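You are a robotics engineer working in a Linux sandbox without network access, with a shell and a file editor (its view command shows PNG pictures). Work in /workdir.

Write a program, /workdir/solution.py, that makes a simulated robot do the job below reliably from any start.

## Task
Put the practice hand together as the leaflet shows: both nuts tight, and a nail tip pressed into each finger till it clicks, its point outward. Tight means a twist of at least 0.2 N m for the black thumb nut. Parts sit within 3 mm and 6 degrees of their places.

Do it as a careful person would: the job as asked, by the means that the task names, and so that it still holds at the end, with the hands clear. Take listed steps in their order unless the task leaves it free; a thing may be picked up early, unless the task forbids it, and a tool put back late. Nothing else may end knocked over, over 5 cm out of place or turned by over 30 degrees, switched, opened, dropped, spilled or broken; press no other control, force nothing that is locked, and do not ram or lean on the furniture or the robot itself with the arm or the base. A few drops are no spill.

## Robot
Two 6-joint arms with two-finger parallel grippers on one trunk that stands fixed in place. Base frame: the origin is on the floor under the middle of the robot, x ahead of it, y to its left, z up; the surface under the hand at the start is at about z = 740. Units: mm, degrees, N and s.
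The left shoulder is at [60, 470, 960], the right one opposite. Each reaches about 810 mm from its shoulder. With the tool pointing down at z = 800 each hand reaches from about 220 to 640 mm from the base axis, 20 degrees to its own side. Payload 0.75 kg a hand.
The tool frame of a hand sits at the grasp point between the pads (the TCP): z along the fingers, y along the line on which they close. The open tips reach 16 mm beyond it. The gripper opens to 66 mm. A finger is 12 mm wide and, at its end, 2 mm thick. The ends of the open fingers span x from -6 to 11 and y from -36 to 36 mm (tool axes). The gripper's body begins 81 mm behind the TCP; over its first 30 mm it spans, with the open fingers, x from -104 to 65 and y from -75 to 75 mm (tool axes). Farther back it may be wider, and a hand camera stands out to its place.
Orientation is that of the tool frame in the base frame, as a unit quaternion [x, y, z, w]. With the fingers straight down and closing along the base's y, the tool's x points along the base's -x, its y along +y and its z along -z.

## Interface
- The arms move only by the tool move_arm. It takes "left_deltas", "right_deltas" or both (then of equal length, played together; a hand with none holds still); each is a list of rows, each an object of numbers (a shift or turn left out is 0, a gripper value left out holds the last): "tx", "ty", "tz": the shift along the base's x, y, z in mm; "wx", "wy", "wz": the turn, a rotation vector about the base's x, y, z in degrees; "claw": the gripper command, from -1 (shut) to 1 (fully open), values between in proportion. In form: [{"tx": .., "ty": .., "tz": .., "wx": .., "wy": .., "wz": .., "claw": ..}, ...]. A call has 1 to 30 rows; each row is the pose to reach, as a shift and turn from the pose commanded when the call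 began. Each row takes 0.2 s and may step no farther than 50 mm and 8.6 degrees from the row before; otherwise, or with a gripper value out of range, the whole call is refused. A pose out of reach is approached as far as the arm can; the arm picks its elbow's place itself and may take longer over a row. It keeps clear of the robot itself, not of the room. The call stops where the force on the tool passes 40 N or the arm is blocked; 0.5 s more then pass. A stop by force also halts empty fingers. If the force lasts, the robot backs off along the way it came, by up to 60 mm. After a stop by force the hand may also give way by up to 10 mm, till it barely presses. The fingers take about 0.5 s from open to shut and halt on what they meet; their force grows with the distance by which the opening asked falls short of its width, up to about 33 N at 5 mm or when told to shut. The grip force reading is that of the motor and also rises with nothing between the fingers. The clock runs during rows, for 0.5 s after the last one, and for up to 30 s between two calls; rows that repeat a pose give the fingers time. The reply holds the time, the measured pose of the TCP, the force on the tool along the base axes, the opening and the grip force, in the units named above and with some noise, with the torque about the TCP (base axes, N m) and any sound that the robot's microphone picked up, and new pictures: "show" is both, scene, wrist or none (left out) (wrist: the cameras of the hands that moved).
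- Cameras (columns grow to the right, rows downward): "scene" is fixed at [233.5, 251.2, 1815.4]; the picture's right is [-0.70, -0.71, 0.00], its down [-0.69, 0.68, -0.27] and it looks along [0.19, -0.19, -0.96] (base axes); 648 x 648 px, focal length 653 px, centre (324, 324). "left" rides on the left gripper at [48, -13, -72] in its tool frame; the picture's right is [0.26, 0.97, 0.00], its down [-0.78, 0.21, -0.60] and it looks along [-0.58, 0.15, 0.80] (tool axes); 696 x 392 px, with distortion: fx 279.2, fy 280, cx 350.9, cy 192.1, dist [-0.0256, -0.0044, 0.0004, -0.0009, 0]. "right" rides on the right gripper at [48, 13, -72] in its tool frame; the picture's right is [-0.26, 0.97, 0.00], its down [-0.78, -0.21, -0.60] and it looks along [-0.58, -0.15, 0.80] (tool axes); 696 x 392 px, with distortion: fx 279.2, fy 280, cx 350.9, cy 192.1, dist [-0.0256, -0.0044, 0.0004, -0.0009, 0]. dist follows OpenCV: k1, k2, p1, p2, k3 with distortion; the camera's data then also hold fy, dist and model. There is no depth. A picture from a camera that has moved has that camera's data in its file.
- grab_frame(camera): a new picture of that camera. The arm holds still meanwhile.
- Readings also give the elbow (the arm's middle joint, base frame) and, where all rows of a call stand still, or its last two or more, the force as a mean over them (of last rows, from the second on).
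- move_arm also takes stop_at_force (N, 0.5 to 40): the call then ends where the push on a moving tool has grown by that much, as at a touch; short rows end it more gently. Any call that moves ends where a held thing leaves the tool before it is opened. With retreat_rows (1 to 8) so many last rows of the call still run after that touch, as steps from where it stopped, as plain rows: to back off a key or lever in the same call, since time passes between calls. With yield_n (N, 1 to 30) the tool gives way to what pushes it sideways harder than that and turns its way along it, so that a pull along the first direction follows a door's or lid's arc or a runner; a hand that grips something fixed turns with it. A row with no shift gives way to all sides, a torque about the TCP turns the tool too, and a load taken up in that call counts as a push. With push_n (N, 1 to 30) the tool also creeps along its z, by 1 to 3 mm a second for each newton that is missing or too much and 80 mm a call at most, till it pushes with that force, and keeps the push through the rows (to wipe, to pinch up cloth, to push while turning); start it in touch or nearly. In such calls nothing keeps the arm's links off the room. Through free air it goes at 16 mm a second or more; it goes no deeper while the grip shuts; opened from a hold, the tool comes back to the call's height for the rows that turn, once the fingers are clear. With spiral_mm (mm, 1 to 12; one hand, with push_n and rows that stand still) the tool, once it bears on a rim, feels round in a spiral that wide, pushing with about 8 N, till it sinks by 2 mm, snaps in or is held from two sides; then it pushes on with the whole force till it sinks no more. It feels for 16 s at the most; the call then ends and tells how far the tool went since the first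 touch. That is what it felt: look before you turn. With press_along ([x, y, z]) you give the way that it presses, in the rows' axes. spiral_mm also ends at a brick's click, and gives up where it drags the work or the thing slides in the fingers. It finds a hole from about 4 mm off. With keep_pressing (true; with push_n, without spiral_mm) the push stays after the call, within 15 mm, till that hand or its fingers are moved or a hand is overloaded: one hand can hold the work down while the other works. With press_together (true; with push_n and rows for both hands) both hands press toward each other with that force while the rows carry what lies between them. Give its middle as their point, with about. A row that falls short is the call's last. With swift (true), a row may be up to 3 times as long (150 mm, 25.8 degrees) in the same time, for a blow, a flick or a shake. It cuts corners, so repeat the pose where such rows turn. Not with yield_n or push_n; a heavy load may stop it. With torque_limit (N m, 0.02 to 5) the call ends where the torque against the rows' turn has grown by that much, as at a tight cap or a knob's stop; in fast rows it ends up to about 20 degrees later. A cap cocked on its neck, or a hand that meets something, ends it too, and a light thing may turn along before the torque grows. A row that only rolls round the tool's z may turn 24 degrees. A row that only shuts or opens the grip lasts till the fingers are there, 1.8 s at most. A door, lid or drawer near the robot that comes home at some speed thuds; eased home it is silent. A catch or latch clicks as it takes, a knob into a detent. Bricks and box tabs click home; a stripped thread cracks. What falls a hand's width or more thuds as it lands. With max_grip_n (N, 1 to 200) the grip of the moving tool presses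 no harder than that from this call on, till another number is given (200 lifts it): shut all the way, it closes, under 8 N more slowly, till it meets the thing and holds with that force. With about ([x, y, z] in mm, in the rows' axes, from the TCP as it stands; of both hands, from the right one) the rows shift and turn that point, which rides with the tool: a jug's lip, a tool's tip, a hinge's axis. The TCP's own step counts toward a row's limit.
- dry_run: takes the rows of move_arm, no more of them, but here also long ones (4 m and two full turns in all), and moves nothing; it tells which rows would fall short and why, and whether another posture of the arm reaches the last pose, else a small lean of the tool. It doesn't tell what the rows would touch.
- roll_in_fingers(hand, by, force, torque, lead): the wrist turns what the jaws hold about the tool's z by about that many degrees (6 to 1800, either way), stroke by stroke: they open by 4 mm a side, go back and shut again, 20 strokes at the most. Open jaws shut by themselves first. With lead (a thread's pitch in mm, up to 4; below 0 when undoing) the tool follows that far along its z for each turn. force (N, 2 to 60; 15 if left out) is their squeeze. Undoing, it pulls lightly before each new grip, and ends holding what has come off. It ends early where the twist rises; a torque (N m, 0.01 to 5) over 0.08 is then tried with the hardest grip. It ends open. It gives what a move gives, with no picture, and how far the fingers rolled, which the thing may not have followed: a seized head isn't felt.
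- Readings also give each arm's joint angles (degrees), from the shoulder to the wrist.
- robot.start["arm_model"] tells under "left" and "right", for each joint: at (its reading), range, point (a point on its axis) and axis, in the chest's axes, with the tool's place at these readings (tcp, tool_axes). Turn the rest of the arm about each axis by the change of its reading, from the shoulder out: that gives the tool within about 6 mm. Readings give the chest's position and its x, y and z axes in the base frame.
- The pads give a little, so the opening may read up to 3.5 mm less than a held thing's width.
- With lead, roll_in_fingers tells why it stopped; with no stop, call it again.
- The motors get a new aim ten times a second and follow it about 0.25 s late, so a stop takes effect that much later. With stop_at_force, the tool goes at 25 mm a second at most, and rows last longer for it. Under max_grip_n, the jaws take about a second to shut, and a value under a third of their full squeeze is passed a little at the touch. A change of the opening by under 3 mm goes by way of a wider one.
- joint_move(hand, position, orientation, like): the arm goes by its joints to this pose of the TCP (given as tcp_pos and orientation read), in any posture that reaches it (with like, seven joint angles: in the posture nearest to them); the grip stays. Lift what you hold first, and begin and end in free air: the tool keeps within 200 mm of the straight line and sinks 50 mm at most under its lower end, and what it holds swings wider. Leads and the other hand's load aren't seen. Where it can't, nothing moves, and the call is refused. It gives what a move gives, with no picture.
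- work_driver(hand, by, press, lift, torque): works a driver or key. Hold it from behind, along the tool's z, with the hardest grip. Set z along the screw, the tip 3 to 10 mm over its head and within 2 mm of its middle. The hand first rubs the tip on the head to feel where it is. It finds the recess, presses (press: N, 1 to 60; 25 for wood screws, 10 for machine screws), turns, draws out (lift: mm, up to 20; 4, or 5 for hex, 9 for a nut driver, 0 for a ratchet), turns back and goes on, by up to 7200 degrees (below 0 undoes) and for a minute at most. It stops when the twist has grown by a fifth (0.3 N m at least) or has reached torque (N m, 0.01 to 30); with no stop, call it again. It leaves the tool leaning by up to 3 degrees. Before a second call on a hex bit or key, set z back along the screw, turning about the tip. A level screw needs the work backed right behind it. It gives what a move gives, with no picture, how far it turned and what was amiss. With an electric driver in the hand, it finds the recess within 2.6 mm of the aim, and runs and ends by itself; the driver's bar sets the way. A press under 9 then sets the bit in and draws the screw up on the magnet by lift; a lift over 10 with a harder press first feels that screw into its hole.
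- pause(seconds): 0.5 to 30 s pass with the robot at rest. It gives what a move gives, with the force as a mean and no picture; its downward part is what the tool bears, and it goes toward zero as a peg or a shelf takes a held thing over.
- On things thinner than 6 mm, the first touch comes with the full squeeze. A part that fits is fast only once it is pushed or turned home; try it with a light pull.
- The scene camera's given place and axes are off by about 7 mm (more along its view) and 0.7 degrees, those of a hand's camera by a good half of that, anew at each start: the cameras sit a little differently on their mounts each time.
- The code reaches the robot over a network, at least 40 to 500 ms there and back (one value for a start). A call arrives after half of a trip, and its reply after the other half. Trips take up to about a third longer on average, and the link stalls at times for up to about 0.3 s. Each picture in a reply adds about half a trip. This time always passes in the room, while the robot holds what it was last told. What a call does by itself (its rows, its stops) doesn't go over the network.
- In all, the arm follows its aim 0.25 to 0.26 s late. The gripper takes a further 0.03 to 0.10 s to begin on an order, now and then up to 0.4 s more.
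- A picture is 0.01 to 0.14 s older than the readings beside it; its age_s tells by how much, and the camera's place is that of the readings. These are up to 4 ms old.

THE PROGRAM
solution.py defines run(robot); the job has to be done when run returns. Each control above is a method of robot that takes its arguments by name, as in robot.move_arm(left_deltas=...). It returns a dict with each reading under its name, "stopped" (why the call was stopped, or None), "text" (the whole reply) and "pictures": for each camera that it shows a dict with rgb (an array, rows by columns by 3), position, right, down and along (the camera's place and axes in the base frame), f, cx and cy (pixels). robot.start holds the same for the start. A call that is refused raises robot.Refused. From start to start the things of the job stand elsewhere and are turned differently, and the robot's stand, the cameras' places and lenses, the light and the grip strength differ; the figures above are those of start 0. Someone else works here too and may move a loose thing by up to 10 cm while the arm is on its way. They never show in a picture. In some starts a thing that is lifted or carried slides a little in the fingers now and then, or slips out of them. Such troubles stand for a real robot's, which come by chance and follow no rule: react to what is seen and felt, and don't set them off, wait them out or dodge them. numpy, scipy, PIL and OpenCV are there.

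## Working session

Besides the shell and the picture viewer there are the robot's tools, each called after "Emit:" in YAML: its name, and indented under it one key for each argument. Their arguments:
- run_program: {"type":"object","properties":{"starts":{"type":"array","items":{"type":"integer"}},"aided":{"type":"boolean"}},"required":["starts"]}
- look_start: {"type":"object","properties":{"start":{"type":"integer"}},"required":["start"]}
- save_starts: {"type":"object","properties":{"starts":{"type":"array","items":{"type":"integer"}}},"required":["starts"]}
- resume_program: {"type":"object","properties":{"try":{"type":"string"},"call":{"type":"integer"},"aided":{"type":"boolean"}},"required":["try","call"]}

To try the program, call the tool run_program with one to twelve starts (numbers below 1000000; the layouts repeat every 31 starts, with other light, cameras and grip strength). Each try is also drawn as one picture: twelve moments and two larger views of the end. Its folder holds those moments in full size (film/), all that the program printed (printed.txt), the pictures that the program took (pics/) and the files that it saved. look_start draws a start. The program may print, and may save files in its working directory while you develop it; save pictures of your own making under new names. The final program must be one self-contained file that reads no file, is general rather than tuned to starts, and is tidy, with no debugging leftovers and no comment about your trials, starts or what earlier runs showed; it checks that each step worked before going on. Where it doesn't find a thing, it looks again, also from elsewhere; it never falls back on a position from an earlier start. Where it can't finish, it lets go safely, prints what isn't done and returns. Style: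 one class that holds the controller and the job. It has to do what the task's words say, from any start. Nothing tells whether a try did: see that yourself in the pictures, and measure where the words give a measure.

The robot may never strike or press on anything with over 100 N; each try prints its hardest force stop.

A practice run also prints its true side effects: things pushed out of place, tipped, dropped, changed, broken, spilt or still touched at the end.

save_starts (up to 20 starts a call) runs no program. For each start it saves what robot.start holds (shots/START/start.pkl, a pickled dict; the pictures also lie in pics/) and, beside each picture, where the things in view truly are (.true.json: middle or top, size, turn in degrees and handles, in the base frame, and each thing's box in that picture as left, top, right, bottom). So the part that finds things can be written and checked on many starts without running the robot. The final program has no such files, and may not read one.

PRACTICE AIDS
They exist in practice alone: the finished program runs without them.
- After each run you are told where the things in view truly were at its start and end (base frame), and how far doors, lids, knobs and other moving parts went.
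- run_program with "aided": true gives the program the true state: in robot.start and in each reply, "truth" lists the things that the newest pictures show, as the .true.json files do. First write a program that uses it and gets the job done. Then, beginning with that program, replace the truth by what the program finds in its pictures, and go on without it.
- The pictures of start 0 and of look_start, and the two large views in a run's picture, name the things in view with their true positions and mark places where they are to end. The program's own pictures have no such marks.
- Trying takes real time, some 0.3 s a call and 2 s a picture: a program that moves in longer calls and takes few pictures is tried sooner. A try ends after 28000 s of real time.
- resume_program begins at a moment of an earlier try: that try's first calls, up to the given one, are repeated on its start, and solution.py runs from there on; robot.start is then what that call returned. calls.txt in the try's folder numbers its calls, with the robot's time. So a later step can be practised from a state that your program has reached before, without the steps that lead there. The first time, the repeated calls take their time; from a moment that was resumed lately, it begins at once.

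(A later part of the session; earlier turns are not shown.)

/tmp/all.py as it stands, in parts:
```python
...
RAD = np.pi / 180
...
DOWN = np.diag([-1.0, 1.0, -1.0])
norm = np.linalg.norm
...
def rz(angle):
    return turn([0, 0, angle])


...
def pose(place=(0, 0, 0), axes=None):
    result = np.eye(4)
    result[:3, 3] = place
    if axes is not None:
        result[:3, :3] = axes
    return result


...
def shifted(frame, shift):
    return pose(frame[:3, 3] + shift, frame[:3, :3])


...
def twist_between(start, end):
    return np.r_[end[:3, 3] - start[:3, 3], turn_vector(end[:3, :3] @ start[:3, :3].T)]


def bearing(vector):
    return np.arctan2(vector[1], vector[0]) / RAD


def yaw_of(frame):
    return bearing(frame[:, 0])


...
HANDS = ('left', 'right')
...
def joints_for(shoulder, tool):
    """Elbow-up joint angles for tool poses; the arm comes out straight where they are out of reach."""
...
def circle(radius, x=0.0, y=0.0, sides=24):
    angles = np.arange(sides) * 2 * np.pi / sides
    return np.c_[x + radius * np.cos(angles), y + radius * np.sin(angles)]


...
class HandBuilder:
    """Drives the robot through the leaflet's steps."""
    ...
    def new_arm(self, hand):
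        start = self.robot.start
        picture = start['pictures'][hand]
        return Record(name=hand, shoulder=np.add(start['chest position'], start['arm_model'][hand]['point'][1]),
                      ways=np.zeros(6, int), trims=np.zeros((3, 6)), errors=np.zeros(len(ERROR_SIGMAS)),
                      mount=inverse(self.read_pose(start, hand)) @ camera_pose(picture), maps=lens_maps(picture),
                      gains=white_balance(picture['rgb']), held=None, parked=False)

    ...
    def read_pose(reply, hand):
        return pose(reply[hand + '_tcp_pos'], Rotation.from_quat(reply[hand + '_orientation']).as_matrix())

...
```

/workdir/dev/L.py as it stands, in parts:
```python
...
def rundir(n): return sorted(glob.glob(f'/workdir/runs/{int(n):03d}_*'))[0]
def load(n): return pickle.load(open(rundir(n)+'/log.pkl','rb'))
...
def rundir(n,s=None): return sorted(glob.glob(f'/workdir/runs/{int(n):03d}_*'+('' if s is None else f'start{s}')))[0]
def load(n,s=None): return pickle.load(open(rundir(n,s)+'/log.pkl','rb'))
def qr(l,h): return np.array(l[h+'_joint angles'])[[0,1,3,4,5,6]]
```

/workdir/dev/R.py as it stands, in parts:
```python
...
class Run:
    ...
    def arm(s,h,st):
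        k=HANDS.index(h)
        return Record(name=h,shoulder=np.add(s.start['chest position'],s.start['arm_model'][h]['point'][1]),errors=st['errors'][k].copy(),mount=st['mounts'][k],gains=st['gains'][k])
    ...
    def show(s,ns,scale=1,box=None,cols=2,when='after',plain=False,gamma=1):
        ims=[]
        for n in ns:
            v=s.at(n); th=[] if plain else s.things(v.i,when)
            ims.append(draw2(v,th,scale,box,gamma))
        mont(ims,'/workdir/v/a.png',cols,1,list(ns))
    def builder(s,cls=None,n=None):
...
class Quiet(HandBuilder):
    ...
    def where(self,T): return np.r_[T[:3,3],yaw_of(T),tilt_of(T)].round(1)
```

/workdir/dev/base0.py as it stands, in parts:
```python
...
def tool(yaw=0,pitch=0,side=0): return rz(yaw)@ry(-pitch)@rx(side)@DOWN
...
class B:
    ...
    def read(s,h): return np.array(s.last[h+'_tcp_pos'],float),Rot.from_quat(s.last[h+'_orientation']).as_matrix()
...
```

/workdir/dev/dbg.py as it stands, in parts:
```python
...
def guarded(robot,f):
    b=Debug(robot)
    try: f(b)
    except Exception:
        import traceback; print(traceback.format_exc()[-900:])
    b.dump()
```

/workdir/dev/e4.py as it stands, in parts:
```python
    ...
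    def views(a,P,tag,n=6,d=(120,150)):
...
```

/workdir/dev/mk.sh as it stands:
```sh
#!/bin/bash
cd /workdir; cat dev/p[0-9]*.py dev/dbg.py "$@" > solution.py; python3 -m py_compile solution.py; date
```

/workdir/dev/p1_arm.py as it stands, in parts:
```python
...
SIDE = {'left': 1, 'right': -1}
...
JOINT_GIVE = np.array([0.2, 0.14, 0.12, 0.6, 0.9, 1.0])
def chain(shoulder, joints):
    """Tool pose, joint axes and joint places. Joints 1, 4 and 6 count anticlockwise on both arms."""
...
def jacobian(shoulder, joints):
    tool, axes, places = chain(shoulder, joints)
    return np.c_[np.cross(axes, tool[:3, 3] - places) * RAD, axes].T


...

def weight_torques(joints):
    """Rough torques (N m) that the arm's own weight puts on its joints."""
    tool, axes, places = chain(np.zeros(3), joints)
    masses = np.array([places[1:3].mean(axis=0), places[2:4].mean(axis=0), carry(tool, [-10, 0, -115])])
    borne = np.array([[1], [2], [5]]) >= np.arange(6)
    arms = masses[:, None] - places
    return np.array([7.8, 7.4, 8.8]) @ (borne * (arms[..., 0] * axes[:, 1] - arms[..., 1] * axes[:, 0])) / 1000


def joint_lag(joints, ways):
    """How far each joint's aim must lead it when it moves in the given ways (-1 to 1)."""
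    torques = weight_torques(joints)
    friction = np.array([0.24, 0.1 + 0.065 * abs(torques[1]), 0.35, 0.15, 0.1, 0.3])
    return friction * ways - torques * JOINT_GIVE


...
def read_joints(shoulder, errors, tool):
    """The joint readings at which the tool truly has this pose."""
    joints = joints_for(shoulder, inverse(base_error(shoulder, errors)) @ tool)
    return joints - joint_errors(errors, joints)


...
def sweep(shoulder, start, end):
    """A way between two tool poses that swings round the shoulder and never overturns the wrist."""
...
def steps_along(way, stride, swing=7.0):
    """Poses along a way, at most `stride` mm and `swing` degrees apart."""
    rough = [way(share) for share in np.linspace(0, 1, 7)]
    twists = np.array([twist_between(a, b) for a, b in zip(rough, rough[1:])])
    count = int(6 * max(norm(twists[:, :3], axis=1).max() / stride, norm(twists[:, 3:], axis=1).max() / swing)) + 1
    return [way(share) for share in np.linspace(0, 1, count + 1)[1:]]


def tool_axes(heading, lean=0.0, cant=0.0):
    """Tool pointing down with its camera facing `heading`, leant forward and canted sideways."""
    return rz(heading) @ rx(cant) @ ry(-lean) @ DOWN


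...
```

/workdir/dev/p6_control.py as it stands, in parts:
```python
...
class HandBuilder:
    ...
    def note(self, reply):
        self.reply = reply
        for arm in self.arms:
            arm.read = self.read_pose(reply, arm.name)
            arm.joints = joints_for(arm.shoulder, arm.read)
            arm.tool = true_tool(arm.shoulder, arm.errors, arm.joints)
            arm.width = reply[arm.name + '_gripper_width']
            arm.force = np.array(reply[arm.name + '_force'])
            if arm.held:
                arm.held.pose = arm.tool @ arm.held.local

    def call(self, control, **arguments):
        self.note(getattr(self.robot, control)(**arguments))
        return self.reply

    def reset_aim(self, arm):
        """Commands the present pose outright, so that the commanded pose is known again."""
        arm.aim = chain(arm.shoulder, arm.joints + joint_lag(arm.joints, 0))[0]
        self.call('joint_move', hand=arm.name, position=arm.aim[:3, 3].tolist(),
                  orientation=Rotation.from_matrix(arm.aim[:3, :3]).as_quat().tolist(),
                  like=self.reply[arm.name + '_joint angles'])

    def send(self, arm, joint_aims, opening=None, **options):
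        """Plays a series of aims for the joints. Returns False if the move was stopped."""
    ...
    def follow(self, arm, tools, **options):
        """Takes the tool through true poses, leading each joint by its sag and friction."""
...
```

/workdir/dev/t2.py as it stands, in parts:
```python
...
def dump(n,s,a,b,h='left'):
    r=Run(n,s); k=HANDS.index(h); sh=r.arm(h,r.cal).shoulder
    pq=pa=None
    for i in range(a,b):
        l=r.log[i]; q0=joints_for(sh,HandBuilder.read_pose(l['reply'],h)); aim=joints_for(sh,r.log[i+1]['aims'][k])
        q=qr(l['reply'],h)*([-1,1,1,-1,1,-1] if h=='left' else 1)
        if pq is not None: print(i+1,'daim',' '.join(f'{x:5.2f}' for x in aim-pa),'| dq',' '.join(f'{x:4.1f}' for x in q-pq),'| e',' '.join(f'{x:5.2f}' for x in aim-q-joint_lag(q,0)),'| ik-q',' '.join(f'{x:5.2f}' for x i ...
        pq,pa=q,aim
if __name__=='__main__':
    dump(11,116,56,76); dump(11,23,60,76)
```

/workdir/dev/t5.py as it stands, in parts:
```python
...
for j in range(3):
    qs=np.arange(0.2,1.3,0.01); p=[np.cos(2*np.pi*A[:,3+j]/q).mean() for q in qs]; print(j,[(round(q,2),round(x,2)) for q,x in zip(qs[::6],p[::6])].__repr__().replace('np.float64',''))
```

```bash
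cd /workdir/dev && cat > t7.py <<'E'
from V import *
sh,log=load(12)
def orth(M): U,_,V=np.linalg.svd(M); return U@V
def Qz(x,q): return np.round(x/q)*q
for name,rec in log:
    if 'yaw' not in name: continue
    Q=np.array([qr(r['reply'],'right') for r in rec]); A=np.array([joints_for(sh,r['aim']) for r in rec])
    yaw=np.array([yaw_of(r['aim'][:3,:3]@DOWN) for r in rec]); act=A[:,0]-Q[:,5]; e=act-yaw
    print(name,e.std()); print(yaw); print(act)
    res=[]
    for off in np.arange(-1,1,0.02):
        y=(yaw+off)*RAD
        for q in np.r_[np.arange(0.002,0.0205,0.001),1/256,1/128,1/127,RAD/2]:
            for nm,p in (('ang',Qz(y,q)),('quat',2*np.arctan2(Qz(np.sin(y/2),q),Qz(np.cos(y/2),q))),('mat',np.arctan2(Qz(np.sin(y),q),Qz(np.cos(y),q))),('quat45',2*np.arctan2(Qz(np.sin(y/2+np.pi/4),q),Qz(np.cos(y/2+np.pi/4),q))),('quat.7',2*np.arctan2(Qz(np.sin(y/2)*.70711,q),Qz(np.cos(y/2)*.70711,q)))):
                res.append((round((act-p/RAD).std(),3),nm,round(q,4),round(off,2)))
    print(str(sorted(res)[:5]).replace('np.float64',''))
    res=[]
    for n in (1,2,4,5,10):
      for al in np.arange(0.1,1.01,0.05):
        for th in np.arange(0.3,0.8,0.02):
            f=c=yaw[0]-3; p=[]; last=f
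            for y in yaw:
                for k in range(int(n*3.5)):
                    f+=al*(last+(y-last)*min(1,(k+1)/n)-f)
                    if abs(f-c)>th: c=f
                p.append(c); last=y
            res.append((round((act-p).std(),3),n,round(al,2),round(th,2)))
    print(str(sorted(res)[:5]).replace('np.float64',''))
E
python3 t7.py
```

```text
yaw .1 0.16063473723167151
[23.5 23.6 23.7 23.8 23.9 24.  24.1 24.2 24.3 24.4 24.5 24.6 24.7 24.8 24.9 25.  25.1 25.2 25.3 25.4 25.5 25.6 25.7 25.8 25.9 26.  26.1 26.2 26.3 26.4 26.5]
[22.9  23.1  23.1  23.5  23.6  23.6  23.6  24.   24.   24.   24.   24.   23.99 24.49 24.59 24.59 24.59 25.09 25.09 25.09 25.09 25.09 25.09 25.09 25.59 25.59 25.59 25.59
 25.59 26.19 26.19]
[((0.113), 'mat', (0.0087), (-0.8)), ((0.115), 'mat', (0.0087), (0.34)), ((0.117), 'mat', (0.0087), (-0.76)), ((0.118), 'mat', (0.0087), (-0.78)), ((0.123), 'mat', (0.0087), (0.32))]
[((0.13), 1, (0.65), (0.52)), ((0.131), 10, (0.75), (0.54)), ((0.132), 5, (0.6), (0.54)), ((0.133), 2, (0.25), (0.54)), ((0.133), 2, (0.35), (0.54))]
yaw rnd 0.15376299640830368
[23.11 24.79 27.66 28.35 31.21 32.35 33.79 36.33 37.73 39.52 39.89 42.23 43.98 45.17 47.6  48.72 50.24 50.9  52.29 53.14 54.15 56.48 57.53 59.14 62.09 64.99 67.24 69.01
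 70.05 70.79 73.71]
[22.72 24.31 27.1  27.79 30.58 31.67 33.26 35.75 37.54 39.23 39.83 41.92 43.61 44.9  47.29 48.38 49.78 50.77 51.97 52.96 53.86 55.95 57.24 58.73 61.82 64.51 67.   68.69
 69.78 70.68 73.37]
[((0.134), 'quat', (0.002), (-0.5)), ((0.134), 'quat', (0.002), (-0.26)), ((0.135), 'mat', (0.003), (0.62)), ((0.136), 'mat', (0.006), (0.74)), ((0.136), 'quat', (0.002), (-0.24))]
[((0.128), 2, (0.85), (0.42)), ((0.128), 2, (0.85), (0.44)), ((0.128), 2, (0.85), (0.46)), ((0.128), 2, (0.85), (0.48)), ((0.129), 2, (0.8), (0.46))]
yaw .1+z 0.16698041799487204
[22.99 23.09 23.19 23.29 23.39 23.49 23.59 23.69 23.79 23.89 23.99 24.09 24.19 24.29 24.39 24.49 24.59 24.69 24.79 24.89 24.99 25.09 25.19 25.29 25.39]
[22.4  22.7  22.7  22.7  23.2  23.2  23.2  23.3  23.3  23.8  23.8  23.9  23.89 23.89 23.89 23.89 24.29 24.49 24.49 24.49 24.49 24.49 24.49 25.19 25.19]
[((0.111), 'mat', (0.01), (-0.06)), ((0.111), 'mat', (0.01), (-0.04)), ((0.125), 'mat', (0.01), (-0.08)), ((0.126), 'quat.7', (0.004), (-0.04)), ((0.127), 'quat.7', (0.004), (-0.72))]
[((0.127), 10, (0.4), (0.66)), ((0.128), 10, (0.7), (0.66)), ((0.133), 10, (0.3), (0.68)), ((0.137), 10, (0.9), (0.64)), ((0.145), 5, (0.35), (0.62))]
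```

```bash
cd /workdir/dev
python3 - <<'E'
p='p1_arm.py'; s=open(p).read()
s=s.replace('''def weight_torques(joints):''','''def best_joints(shoulder, tool, joints):
    """Joint angles that agree best with the readings of both the tool's pose and the joints."""
    slopes = jacobian(shoulder, joints)
    miss = twist_between(chain(shoulder, joints)[0], tool)
    return joints + np.linalg.solve(slopes.T @ slopes + 2 * np.eye(6), miss @ slopes)


def weight_torques(joints):''')
s=s.replace('''def joint_lag(joints, ways):
    """How far each joint's aim must lead it when it moves in the given ways (-1 to 1)."""
    torques = weight_torques(joints)
    friction = np.array([0.24, 0.1 + 0.065 * abs(torques[1]), 0.35, 0.15, 0.1, 0.3])
    return friction * ways - torques * JOINT_GIVE
''','''def joint_play(joints):
    """How far friction lets each joint's aim stray either way before the joint follows."""
    return np.array([0.27, 0.15 + 0.07 * abs(weight_torques(joints)[1]), 0.3, 0.1, 0.1, 0.25])


def joint_lag(joints, ways):
    """How far each joint's aim must lead it when it moves in the given ways (-1 to 1)."""
    return joint_play(joints) * ways - weight_torques(joints) * JOINT_GIVE
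''')
open(p,'w').write(s)
p='p6_control.py'; s=open(p).read()
s=s.replace('''            arm.joints = joints_for(arm.shoulder, arm.read)
''','''            joints = np.delete(reply[arm.name + '_joint angles'], 2)
            joints[[0, 3, 5]] *= -SIDE[arm.name]
            arm.joints = best_joints(arm.shoulder, arm.read, joints)
''')
open(p,'w').write(s)
E
cat > e9.py <<'E'
def go(b):
    L,R=b.arms; out=[]
    for a in b.arms: b.reset_aim(a)
    def mv(a,T,st=35,**kw): return b.follow(a,steps_along(sweep(a.shoulder,a.tool,T),st)+[T],**kw)
    mv(L,pose([330,500,900],tool_axes(30,-10)))
    a=R; sh=a.shoulder; rng=np.random.default_rng(1)
    def shift(d,rows=1):
        b.call('move_arm',right_deltas=[dict(zip(('tx','ty','tz'),map(float,d)))]*rows); a.aim=shifted(a.aim,d)
    G=np.stack(np.meshgrid(*[np.linspace(-1,1,9)]*3),-1).reshape(-1,3)
    def A(goal):
        J=jacobian(sh,a.joints); Ji=np.linalg.inv(J)[:,:3]; f=joint_play(a.joints); want=goal[:3,3]-a.tool[:3,3]; d=want
        for size in (8,2.5,0.8,0.25):
            c=d+G*size; x=a.e+c@Ji.T; x=x-np.clip(x,-f,f)
            d=c[((((x@J[:3].T-want)*[1,1,.5])**2).sum(1)+0.002*(c**2).sum(1)).argmin()]
        q=a.joints; shift(d); dq=a.joints-q
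        a.e=np.where(abs(dq)>0.12,f*np.sign(dq),np.clip(a.e+Ji@d-dq,-f,f))
    def B(goal):
        q=read_joints(sh,a.errors,goal); mvs=abs(q-a.joints)>0.03; a.ways[mvs]=np.sign(q-a.joints)[mvs]; a.ways[5]=1
        aim=q+joint_lag(q,a.ways)+a.trims[a.ways,range(6)]
        b.send(a,[aim-np.eye(6)[5]*4,aim]); a.trims[a.ways,range(6)]+=0.6*(q-a.joints)*mvs
    def C(goal): shift(goal[:3,3]-a.tool[:3,3])
    for T0 in (pose([420,0,830],tool_axes(50,0)),pose([470,0,800],tool_axes(70,25)),pose([400,-250,775],tool_axes(0,0))):
        for name,f in (('A',A),('B',B),('C',C)):
            a.trims[:]=0
            for rep in range(3):
                mv(a,shifted(T0,np.r_[rng.uniform(-30,10,2),25])); mv(a,shifted(T0,[0,0,16])); mv(a,shifted(T0,[0,0,6]),4)
                a.e=np.clip(joints_for(sh,a.aim)-a.joints-joint_lag(a.joints,0),-joint_play(a.joints),joint_play(a.joints))
                r=rz(a.joints[0]); errs=[(a.tool[:3,3]-T0[:3,3]-[0,0,6])@r]
                for z in (5,4,3,2,1,-2):
                    g=shifted(T0,[0,0,z]); f(g); errs.append((a.tool[:3,3]-g[:3,3])@r)
                out.append((name,np.array(errs)))
    pickle.dump(out,open('out.pkl','wb'))
def run(robot): guarded(robot,go)
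E
./mk.sh dev/e9.py
```

```text
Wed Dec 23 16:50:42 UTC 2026
```

Emit:
run_program:
  starts: [31]

```text
start 31: the program ran to its end; ended at 292 s after 246 calls; force stops 0; side effects: hand tip is still touched; picture: runs/013_start31/film.png
truly, at the start (base frame, mm): hand rest middle [461.0, 25.0, 784.0], turned -90.0 degrees; round riser middle [294.0, 133.0, 749.0], turned -126.0 degrees; round riser middle [286.0, -86.0, 749.0], turned 83.0 degrees; finger bolster middle [320.0, 371.0, 760.0], turned 64.0 degrees; palm shell middle [517.0, 205.0, 755.0], turned -90.0 degrees; practice thumb middle [553.0, -327.0, 755.0], turned -65.0 degrees; medium practice finger middle [578.0, -139.0, 755.0], turned 74.0 degrees; long practice finger middle [333.0, -429.0, 749.0], turned 116.0 degrees; medium practice finger middle [498.0, -90.0, 755.0], turned 93.0 degrees; short practice finger middle [583.0, -422.0, 749.0], turned -153.0 degrees; domed hand shell middle [547.0, 370.0, 753.0], turned -133.0 degrees; black thumb nut middle [616.0, -236.0, 747.0], turned 127.0 degrees; black thumb nut middle [561.0, -264.0, 752.0], turned 22.0 degrees; red nail tip middle [408.0, -130.0, 757.0], turned -90.0 degrees; red nail tip middle [408.0, -180.0, 757.0], turned -90.0 degrees; red nail tip middle [408.0, -230.0, 757.0], turned -90.0 degrees
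truly, at the end (base frame, mm): hand rest middle [461.0, 25.0, 784.0], turned -90.0 degrees; round riser middle [294.0, 133.0, 749.0], turned -126.0 degrees; round riser middle [286.0, -86.0, 749.0], turned 83.0 degrees; finger bolster middle [320.0, 371.0, 760.0], turned 64.0 degrees; palm shell middle [517.0, 205.0, 755.0], turned -90.0 degrees; practice thumb middle [553.0, -327.0, 755.0], turned -65.0 degrees; medium practice finger middle [578.0, -139.0, 755.0], turned 74.0 degrees; long practice finger middle [333.0, -429.0, 749.0], turned 116.0 degrees; medium practice finger middle [498.0, -90.0, 755.0], turned 93.0 degrees; short practice finger middle [583.0, -422.0, 749.0], turned -153.0 degrees; domed hand shell middle [547.0, 370.0, 753.0], turned -133.0 degrees; black thumb nut middle [616.0, -236.0, 747.0], turned 127.0 degrees; black thumb nut middle [561.0, -264.0, 752.0], turned 22.0 degrees; red nail tip middle [408.0, -130.0, 757.0], turned -90.0 degrees; red nail tip middle [408.0, -180.0, 757.0], turned -90.0 degrees; red nail tip middle [408.0, -230.0, 757.0], turned -90.0 degrees
wall 185 cpu 2
```

```bash
cd /workdir/dev && cat > t8.py <<'E'
from V import *
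out=pickle.load(open(rundir(sys.argv[1])+'/out.pkl','rb'))
for nm,e in out: print(nm,' | '.join(' '.join(f'{x:4.1f}' for x in c) for c in e.T))
for k in sorted({n for n,_ in out}):
    E=np.array([e for n,e in out if n==k]); print(k,np.sqrt((E**2).mean(0)).T)
E
python3 t8.py 13
```

```text
A -1.1 -1.1  0.1  0.2 -0.3  0.8 -0.1 | -1.1 -1.0  0.5  0.7  0.6  0.5  0.2 | -2.8 -1.8 -0.8  0.1  1.0  2.0  0.3
A -1.0 -0.8 -0.9  0.2  0.2  0.6  1.6 | -0.4 -0.3 -0.1 -0.1 -0.1 -0.0 -0.1 | -2.4 -1.3 -2.0 -0.1  1.0  1.9  3.5
A -1.8 -0.1 -0.2 -0.1 -0.2  0.1  1.0 | -0.0 -0.1 -0.2 -0.3 -0.4 -0.4 -0.3 | -2.8 -2.4 -1.3 -0.2  0.8  2.0  2.1
B -1.0  0.4 -0.8 -0.5  1.2 -3.1 -1.9 | -0.7 -0.5 -0.5 -0.3 -0.0  0.2 -0.1 | -2.8 -1.9 -1.2  0.9 -0.6 -1.2 -3.7
B -0.9 -0.0  0.2  2.0 -1.0 -0.5  0.3 |  1.1  0.9 -0.0 -0.1 -0.3 -0.3  0.3 | -0.9 -1.2 -0.4  0.5 -0.5 -2.5  1.8
B  0.4  1.2 -0.5  1.3  1.2  2.0 -0.8 |  1.0  1.0 -0.2 -0.1 -0.1 -0.0  1.0 |  2.5  3.2 -1.9  3.7  1.9  2.0  0.6
C -1.1 -0.6  0.5  1.3  1.3 -1.7 -1.9 | -0.9 -0.5 -0.4 -0.2 -0.2  0.1  0.2 | -3.8 -0.4  1.0  2.2 -1.8 -6.6 -0.0
C -1.4  0.0  0.6  1.7 -1.3 -2.1  1.5 |  1.7  0.4  0.1 -0.4 -0.6 -0.7 -0.6 | -2.1 -0.0  0.3  1.0 -6.7 -2.7  7.0
C -2.6  1.0  1.7 -0.9 -2.9  2.0  2.9 | -0.7 -0.5 -0.2  0.6  0.7  0.7  0.8 | -3.8  0.6  1.1 -6.6 -3.5  9.3  2.9
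A  0.3 -1.0  0.2  0.2  1.9 -0.4  0.1 |  0.8  0.5  0.1  0.1 -0.2 -0.4 -0.5 | -1.8 -1.5 -0.1  0.8  2.6 -0.5 -1.2
A -0.4 -1.4  1.0  1.0  1.2 -0.6  0.8 |  1.4 -0.8 -1.4 -0.9  0.1  0.1  0.2 | -2.6 -4.0 -0.0  1.1  1.3 -0.3  2.1
A  0.1  0.2  0.8 -0.1 -1.5  0.1  0.7 |  0.4  0.3 -0.2  0.3  0.4  0.5 -0.4 | -0.5 -0.0  0.5 -0.0 -3.3 -0.5  1.0
B  1.2  0.4  0.1 -1.8  0.5  0.8  0.3 | -1.8 -1.5 -0.8  0.3  0.4 -0.2 -0.4 | -1.0 -1.9 -0.7 -5.1 -0.5  2.6 -0.2
B -1.7 -0.0  0.2  0.2 -1.0  0.4  0.2 | -0.5 -0.3 -0.1  0.8  0.5 -1.1 -0.3 | -1.6 -1.0 -0.4  0.8 -0.6  0.4 -0.2
B -3.7 -2.2 -1.1 -0.3 -1.2 -1.0  1.3 |  0.4  0.0 -0.4 -0.6  0.5  0.5  0.1 | -2.6 -1.2 -0.8  0.1 -0.7 -1.2  0.2
C -1.0  0.4  0.8  2.3  0.1 -0.6 -0.3 |  1.2  1.6  1.5  1.3  0.4  0.1 -0.1 | -3.3 -0.3  1.2  2.9 -0.4 -0.9  1.9
C  0.6  0.4  0.2 -0.7 -0.7 -1.2 -1.7 |  0.4  0.3 -0.0 -0.7 -0.8 -0.7 -0.5 | -1.4 -0.7 -0.3 -0.8 -0.1 -0.2 -3.0
C  0.1 -0.2 -0.3 -0.3 -1.0 -1.6 -0.6 | -1.5  0.2  0.5  0.6  0.7  0.9  0.9 | -2.1 -1.4 -0.6  0.2 -1.3 -2.7 -0.2
A -2.2 -1.1 -0.7 -0.2  0.7  1.4  1.5 | -0.9 -0.9 -0.8 -0.9 -0.7 -0.6 -0.6 | -1.6 -1.5 -0.6  0.3  1.2  2.1  5.0
A  1.4 -0.7 -0.0  0.1  0.2  0.3  0.5 |  0.2 -0.1 -0.3 -0.3 -0.3 -0.3 -0.5 | -1.8 -1.1 -0.4 -0.0  1.0  1.9  4.7
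A -0.6 -2.0  0.6  0.7  1.0  1.1  1.0 | -0.6 -0.6 -0.6 -0.4 -0.3 -0.4 -0.5 | -2.1 -1.9 -0.6  0.4  1.1  2.0  4.8
B -2.4 -1.0  0.5  1.5  1.8  1.4  1.9 | -1.7 -1.5 -0.9  0.0 -0.0 -0.1 -0.2 | -2.3 -1.7 -0.5  0.2  1.4  2.3  5.0
B -1.7  0.1  1.6  1.5  1.3  1.4  1.4 |  2.3  2.1 -0.3 -0.9 -0.6 -0.5 -0.6 | -3.6 -1.8  0.2  0.3  1.1  2.1  5.0
B  0.4 -1.3  0.0 -0.2  0.1  0.2  0.7 |  0.1  0.4 -0.0  0.2  0.1  0.1  0.4 | -0.8 -0.5 -1.4  0.2  0.8  1.7  4.7
C -0.2  0.2  0.4  0.5  1.3  2.1  2.4 | -2.3 -1.5  2.8  2.9  1.9  1.3  1.1 | -2.5 -1.6 -0.3  0.8  1.6  2.6  4.9
C  1.2  1.2  0.9 -0.4 -0.9 -0.9 -0.7 | -0.3 -0.4 -0.5 -0.4 -0.3 -0.3 -0.2 | -2.4 -1.7 -0.8  0.3  1.1  2.1  4.9
C -0.7 -0.5  0.6  1.0  2.1  2.3  2.4 |  0.1 -0.0 -0.2 -0.3 -0.4 -0.5 -0.6 | -2.8 -1.7  0.1  1.3  1.6  2.4  5.2
A [[1.2  1.1  0.61 0.44 1.   0.73 0.97]
 [0.79 0.6  0.62 0.55 0.4  0.42 0.41]
 [2.17 2.01 0.92 0.47 1.68 1.62 3.2 ]]
B [[1.79 1.02 0.76 1.24 1.13 1.48 1.17]
 [1.27 1.1  0.48 0.48 0.36 0.45 0.45]
 [2.23 1.77 1.   2.15 1.   1.89 3.15]]
C [[1.22 0.62 0.78 1.18 1.48 1.71 1.81]
 [1.22 0.81 1.1  1.15 0.82 0.68 0.65]
 [2.81 1.14 0.74 2.6  2.76 4.24 4.  ]]
```

```bash
cd /workdir/dev && cat > e9.py <<'E'
def go(b):
    L,R=b.arms; out=[]
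    for a in b.arms: b.reset_aim(a)
    def mv(a,T,st=35,**kw): return b.follow(a,steps_along(sweep(a.shoulder,a.tool,T),st)+[T],**kw)
    mv(L,pose([330,500,900],tool_axes(30,-10)))
    a=R; sh=a.shoulder; rng=np.random.default_rng(int(a.read[0,3]*10))
    def shift(d,rows=1):
        b.call('move_arm',right_deltas=[dict(zip(('tx','ty','tz'),map(float,d*(k+1)/rows))) for k in range(rows)]); a.aim=shifted(a.aim,d)
    def S(goal,dz,g,rows):
        r=rz(bearing(a.tool[:3,3]-sh)); rad=norm((a.tool[:3,3]-sh)[:2])*RAD; err=(goal[:3,3]-a.tool[:3,3])@r
        dt=0.8*err[1]+(0.24*np.sign(err[1])-a.e1)*rad if abs(err[1])>0.25 else -a.e1*rad*0.4*(a.e1*err[1]<0)
        q=a.joints[0]; shift(r@[g*err[0],dt,-dz],rows); dq=a.joints[0]-q
        a.e1=0.24*np.sign(dq) if abs(dq)>0.06 else np.clip(a.e1+dt/rad-dq,-.24,.24)
    for T0 in (pose([420,-20,850],tool_axes(50,0)),pose([560,-130,800],tool_axes(60,25)),pose([420,-250,800],tool_axes(0,0))):
        for name,par in (('S1',(1,.5,1)),('S2',(2,.5,1)),('S3',(2,.5,4)),('S4',(.6,.4,2))):
            for rep in range(2):
                n=10; h=n*par[0]
                mv(a,shifted(T0,np.r_[rng.uniform(-30,10,2),h+20])); mv(a,shifted(T0,[0,0,h]),5)
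                a.e1=np.clip(joints_for(sh,a.aim)[0]-a.joints[0],-.24,.24)
                r=rz(a.joints[0]); errs=[(a.tool[:3,3]-T0[:3,3]-[0,0,h])@r]
                for k in range(n):
                    S(T0,*par); errs.append((a.tool[:3,3]-T0[:3,3]-[0,0,h-(k+1)*par[0]])@r)
                out.append((name,np.array(errs)))
    pickle.dump(out,open('out.pkl','wb'))
def run(robot): guarded(robot,go)
E
./mk.sh dev/e9.py
```

```text
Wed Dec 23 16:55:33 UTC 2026
```

Emit:
run_program:
  starts: [62]

```text
start 62: the program ran to its end; ended at 336 s after 291 calls; force stops 0; side effects: none; picture: runs/014_start62/film.png
truly, at the start (base frame, mm): hand rest middle [461.0, 25.0, 784.0], turned -90.0 degrees; round riser middle [294.0, 133.0, 749.0], turned -126.0 degrees; round riser middle [286.0, -86.0, 749.0], turned 83.0 degrees; finger bolster middle [320.0, 371.0, 760.0], turned 64.0 degrees; palm shell middle [517.0, 205.0, 755.0], turned -90.0 degrees; practice thumb middle [553.0, -327.0, 755.0], turned -65.0 degrees; medium practice finger middle [578.0, -139.0, 755.0], turned 74.0 degrees; long practice finger middle [333.0, -429.0, 749.0], turned 116.0 degrees; medium practice finger middle [498.0, -90.0, 755.0], turned 93.0 degrees; short practice finger middle [583.0, -422.0, 749.0], turned -153.0 degrees; domed hand shell middle [547.0, 370.0, 753.0], turned -133.0 degrees; black thumb nut middle [616.0, -236.0, 747.0], turned 127.0 degrees; black thumb nut middle [561.0, -264.0, 752.0], turned 22.0 degrees; red nail tip middle [408.0, -130.0, 757.0], turned -90.0 degrees; red nail tip middle [408.0, -180.0, 757.0], turned -90.0 degrees; red nail tip middle [408.0, -230.0, 757.0], turned -90.0 degrees
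truly, at the end (base frame, mm): hand rest middle [461.0, 25.0, 784.0], turned -90.0 degrees; round riser middle [294.0, 133.0, 749.0], turned -126.0 degrees; round riser middle [286.0, -86.0, 749.0], turned 83.0 degrees; finger bolster middle [320.0, 371.0, 760.0], turned 64.0 degrees; palm shell middle [517.0, 205.0, 755.0], turned -90.0 degrees; practice thumb middle [553.0, -327.0, 755.0], turned -65.0 degrees; medium practice finger middle [578.0, -139.0, 755.0], turned 74.0 degrees; long practice finger middle [333.0, -429.0, 749.0], turned 116.0 degrees; medium practice finger middle [498.0, -90.0, 755.0], turned 93.0 degrees; short practice finger middle [583.0, -422.0, 749.0], turned -153.0 degrees; domed hand shell middle [547.0, 370.0, 753.0], turned -133.0 degrees; black thumb nut middle [616.0, -236.0, 747.0], turned 127.0 degrees; black thumb nut middle [561.0, -264.0, 752.0], turned 22.0 degrees; red nail tip middle [408.0, -130.0, 757.0], turned -90.0 degrees; red nail tip middle [408.0, -180.0, 757.0], turned -90.0 degrees; red nail tip middle [408.0, -230.0, 757.0], turned -90.0 degrees
wall 148 cpu 2
```

```bash
cd /workdir/dev && python3 t8.py 14
```

```text
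S1  0.9  1.5  1.3  0.8 -0.1 -0.3  0.1  0.4 -0.8 -1.0 -0.9 | -0.1 -0.2 -0.1  0.2  0.0  0.1  0.1  0.2  0.2  0.3  0.4 | -0.3 -0.0 -0.3 -1.0 -2.5 -2.0 -1.2 -0.8 -2.8 -2.0 -1.0
S1  0.5 -0.0 -0.5 -0.6 -0.3 -0.2  0.0 -0.2  0.9  1.0  0.8 |  1.0 -0.1 -0.1 -0.1 -0.3 -0.2 -0.1 -0.3 -0.2 -0.1 -0.3 | -0.6 -1.2 -2.0 -1.2 -0.7 -1.3 -1.5 -1.3 -1.0 -0.4  0.2
S2  0.1 -0.3 -0.1  1.0  0.5  0.7  0.2 -0.7 -0.0  0.5  0.2 | -0.8 -0.8 -0.6 -0.5 -0.3  0.1  0.1  0.3  0.2  0.2  0.3 | -0.6 -1.3  0.8  2.5  1.5  1.8  2.1  1.2  2.0  4.0  4.3
S2 -0.1 -0.7 -0.4 -0.1  0.3  0.7  1.0 -0.8 -0.1 -0.3 -0.4 | -0.3 -0.3 -0.2 -0.3 -0.3  0.0 -0.0 -0.1  0.0 -0.0  0.0 | -2.1 -3.2 -1.6 -1.3 -1.2 -0.8 -1.1 -3.2 -1.9 -1.4 -1.6
S3 -1.9 -0.4  0.4  0.6  2.1 -0.1  0.3  0.1 -0.6 -0.1  0.4 | -0.5 -0.3 -0.0 -0.0  0.1  0.4  0.5  0.3  0.4  0.2 -0.2 | -2.3 -2.8 -1.6 -0.0  0.2 -4.1 -2.3 -2.2 -2.9 -1.1  0.3
S3  0.6 -1.3 -1.9 -1.8 -1.0  0.2  0.6  2.1  0.9 -0.4 -0.3 |  1.5 -0.3 -0.3 -0.2 -0.2  0.1  0.1 -0.2 -0.0  0.1  0.1 | -1.6 -6.1 -5.7 -4.2 -5.0 -3.8 -3.5 -1.6 -3.5 -6.3 -4.8
S4 -0.6 -0.1  0.4  1.1  1.0  1.0  1.2  0.0 -0.2 -1.0 -1.4 | -1.0  0.2  0.4  0.3  0.2  0.2  0.3  0.1  0.1 -0.1 -0.1 | -2.1 -1.8 -1.2 -1.4 -1.0 -0.5 -1.2 -3.7 -3.5 -5.1 -4.6
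S4 -1.2 -1.0 -0.2  0.5  0.5  0.8  2.0  0.6 -0.1 -0.9 -1.0 | -1.1 -0.8  0.9  1.1  0.9  0.9  0.7  0.6 -0.3 -0.6 -0.5 | -1.6 -1.0 -1.7 -1.6 -1.1 -0.6 -0.2 -2.8 -3.6 -4.7 -4.2
S1 -1.6  0.4  0.5  1.4  1.6  1.8  0.9 -0.7 -0.4 -0.7 -0.5 |  0.6  0.4  0.2  0.1  0.0 -0.3 -0.6 -1.1 -1.0 -0.4  0.2 | -2.6 -2.2 -1.2  0.3  1.3  1.4  0.4 -1.0 -0.0  0.8  0.7
S1 -1.5 -0.9 -0.9 -0.3 -0.3 -0.0  1.5  1.8  2.0  1.6  0.7 |  0.6  0.5  0.6 -0.0 -0.1 -0.3 -0.9 -0.9 -0.8 -0.7  0.3 | -2.5 -1.9 -1.4 -2.4 -2.1 -1.0 -0.1  0.9  0.9  1.5  0.8
S2 -1.5 -1.5 -0.7 -0.3 -0.2  0.2  1.6  2.8  2.6  1.2  0.6 | -0.8 -0.3  0.3  1.3  1.5 -0.3 -1.0 -1.3 -0.5  0.1  0.2 | -2.5 -2.2 -3.2 -2.7 -2.6 -2.2 -0.8  1.7  2.5  1.7  2.8
S2 -1.8 -0.8 -1.0 -0.9 -0.0  0.8  1.7  2.5  1.3  0.3  0.3 |  1.0  0.3  0.5 -0.4 -0.7 -0.9 -1.1 -0.4  0.5  1.2  1.5 | -2.4 -2.4 -2.8 -3.2 -3.9 -1.4 -0.5  1.0  0.8  1.3  2.7
S3 -0.9 -0.8  0.4  0.8  0.8  1.1  1.9  1.5  0.2 -0.4  0.3 | -1.4 -0.2  0.3  0.8  0.7  0.7  0.5  0.2  0.1 -0.1 -0.4 | -2.1 -1.8 -1.8 -0.4  0.2  0.6  2.3  2.8  2.6  1.8  3.0
S3 -1.8 -1.9 -1.6  1.1  2.3  3.5  1.8  0.2  0.5  0.4  0.1 |  1.1  0.2  0.0 -0.1 -0.4 -0.8 -1.0 -0.8 -0.7  0.2  0.3 | -2.2 -3.1 -2.7 -2.3 -0.0  2.2  0.8 -0.2  1.7  2.8  2.5
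S4 -1.8 -1.5 -0.5 -0.4 -0.6 -0.2 -0.0 -0.1  0.6  1.3  2.3 | -1.0 -0.4  0.3  0.7  0.7  0.8  0.7  0.6  0.0 -0.4 -0.8 | -1.9 -1.8 -1.7 -2.6 -2.7 -2.4 -1.8 -2.3 -2.3 -1.5 -0.6
S4 -1.4 -1.3 -0.6 -0.7 -0.5 -0.6 -0.3  0.2  0.2  0.3  0.8 |  1.5 -0.4 -1.1  3.1  3.4  1.5 -0.4 -0.8 -0.8 -0.9 -0.9 | -2.2 -2.1 -1.7 -2.0 -3.3 -3.0 -2.6 -2.6 -2.3 -2.5 -1.8
S1  0.2 -0.5 -0.8 -1.4 -1.6 -2.1 -2.6 -1.4 -0.5 -0.2 -0.2 |  0.7  0.7  0.5  0.2 -0.5 -0.8 -0.6 -0.5 -0.6 -0.3  0.6 |  0.7  0.3 -0.2 -1.3 -2.2 -2.3 -3.5 -4.2 -3.8 -3.9 -2.9
S1 -2.4 -1.1 -1.1 -0.3 -0.0  0.6  0.9  1.7  2.7  3.0  1.3 | -0.2 -0.5 -0.4 -0.3 -0.3 -0.2 -0.3 -0.2 -0.1 -0.1 -0.0 | -2.0 -2.3 -2.1 -2.0 -1.8 -1.1 -0.7  0.1  1.2  1.7  0.8
S2 -0.0 -0.6 -0.5  0.2 -0.3 -0.1  0.1 -0.0  0.3  0.7  0.2 | -0.1  0.1  0.2  0.3  0.3  0.3  0.4  0.1  0.6  0.3 -0.1 |  0.2  0.3  0.4  0.4  0.1 -1.2 -0.3 -0.6 -0.6 -0.3  0.1
S2 -2.7 -1.6 -0.7  0.7  1.9  3.4  2.4  1.0  0.7  0.4  0.1 |  0.0 -0.0  0.1  0.2  0.4  0.2 -0.0  0.0  0.0  0.1  0.2 | -2.5 -1.3 -1.7 -1.0 -0.2  1.8  2.0  2.3  2.4  2.4  1.8
S3 -2.4 -1.3 -0.0  1.3  2.1  3.4  2.1  1.4  1.0  0.5  0.2 | -0.4 -0.2 -0.1 -0.1 -0.1  0.4  0.1  0.2  0.0  0.2 -0.1 | -2.2 -1.9 -1.5  0.2  0.4  2.2  2.2  2.0  2.3  1.9  2.1
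S3 -2.1 -1.3 -0.2  0.3  1.7  2.3  3.1  2.2  0.2  0.2  0.0 | -0.1 -0.3 -0.1 -0.1  0.0  0.3  0.2  0.2  0.5  0.4  0.4 | -2.2 -1.6 -1.5 -1.3  0.4  0.9  1.8  1.9  1.4  2.4  2.4
S4 -2.2 -0.7 -0.5 -0.4 -0.3  0.6  1.1  1.2  1.2  2.3  2.2 | -0.8 -0.1  0.0  0.3 -0.1  0.2  0.3  0.2  0.2  0.0  0.1 | -1.7 -1.7 -1.8 -1.8 -1.9 -1.3 -1.0 -0.5 -0.0  0.6  1.1
S4 -2.4 -2.0 -0.7 -0.7  0.6  0.6  1.5  1.8  2.0  2.9  1.7 |  1.1  0.1  0.1  0.1  0.1 -0.4 -0.2 -0.2 -0.2 -0.1 -0.1 | -0.8 -1.5 -1.5 -1.6 -1.8 -1.8 -1.3 -0.7 -0.2  0.3 -0.2
S1 [[1.38 0.89 0.9  0.9  0.92 1.16 1.34 1.2  1.46 1.55 0.8 ]
 [0.62 0.45 0.38 0.18 0.27 0.4  0.52 0.64 0.61 0.37 0.34]
 [1.74 1.6  1.42 1.53 1.88 1.6  1.67 1.91 2.06 2.04 1.37]]
S2 [[1.47 1.04 0.64 0.63 0.8  1.47 1.43 1.64 1.25 0.65 0.36]
 [0.62 0.39 0.36 0.62 0.73 0.42 0.64 0.57 0.4  0.53 0.62]
 [1.97 2.02 2.02 2.11 2.07 1.61 1.32 1.88 1.86 2.17 2.55]]
S3 [[1.75 1.26 1.05 1.13 1.75 2.24 1.88 1.51 0.66 0.35 0.27]
 [0.99 0.26 0.19 0.34 0.34 0.52 0.51 0.38 0.37 0.22 0.28]
 [2.12 3.27 2.9  2.04 2.06 2.65 2.29 1.95 2.49 3.2  2.84]]
S4 [[1.71 1.26 0.51 0.67 0.62 0.68 1.24 0.91 1.01 1.69 1.67]
 [1.12 0.41 0.64 1.38 1.49 0.82 0.48 0.49 0.39 0.47 0.56]
 [1.78 1.69 1.63 1.88 2.14 1.85 1.55 2.4  2.45 3.09 2.7 ]]
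```

```bash
cd /workdir/dev && cat > t9.py <<'E'
from V import *
def series(n,s=None,h='right'):
    L=load(n,s); log=L['log']; st=L['start']; k=HANDS.index(h); sh=np.add(st['chest position'],st['arm_model'][h]['point'][1])
    Q=[];A=[];T=[]
    for i in range(2,len(log)-1):
        l=log[i]['reply']; q=qr(l,h); q[[0,3,5]]*=-SIDE[h]
        Q.append(best_joints(sh,HandBuilder.read_pose(l,h),q)); A.append(joints_for(sh,log[i+1]['aims'][k])); T.append(l['time_s'])
    return sh,np.array(Q),np.array(A),np.array(T)
def plot(rows,W=1500,H=190):
    ims=[]
    for curves,(lo,hi),title in rows:
        im=np.full((H,W,3),255,np.uint8)
        for y in np.arange(np.ceil(lo*2)/2,hi,0.5): yy=int((hi-y)/(hi-lo)*H); cv2.line(im,(0,yy),(W,yy),(150,150,150) if y==0 else (225,225,225))
        for c,col in zip(curves,((200,0,0),(0,0,220),(0,150,0))):
            P=np.c_[np.linspace(5,W-5,len(c)),np.clip((hi-c)/(hi-lo)*H,-5,H+5)]
            for a,b in zip(P,P[1:]):
                if np.isfinite(a).all(): cv2.circle(im,tuple(a.astype(int)),2,col,-1)
                if np.isfinite(a+b).all(): cv2.line(im,tuple(a.astype(int)),tuple(b.astype(int)),col,1,cv2.LINE_AA)
        cv2.putText(im,title,(5,14),0,0.5,(0,0,0)); im[-1]=0; ims.append(im)
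    cv2.imwrite('/workdir/v/a.png',np.vstack(ims))
if __name__=='__main__':
    sh,Q,A,T=series(14); E=A-Q-np.array([joint_lag(q,0) for q in Q]); dq=np.r_[np.zeros((1,6)),np.diff(Q,axis=0)]
    dq[1::12]=np.nan; dq[2::12]=np.nan; E[1::12]=np.nan
    sel=np.r_[1:73,193:265]
    plot([([E[sel,j],dq[sel,j]],(-1.5,1.5),f'j{j+1} e(blue) dq(red)') for j in (0,1,2,4,5)])
E
python3 t9.py
```

```text
(no output)
```

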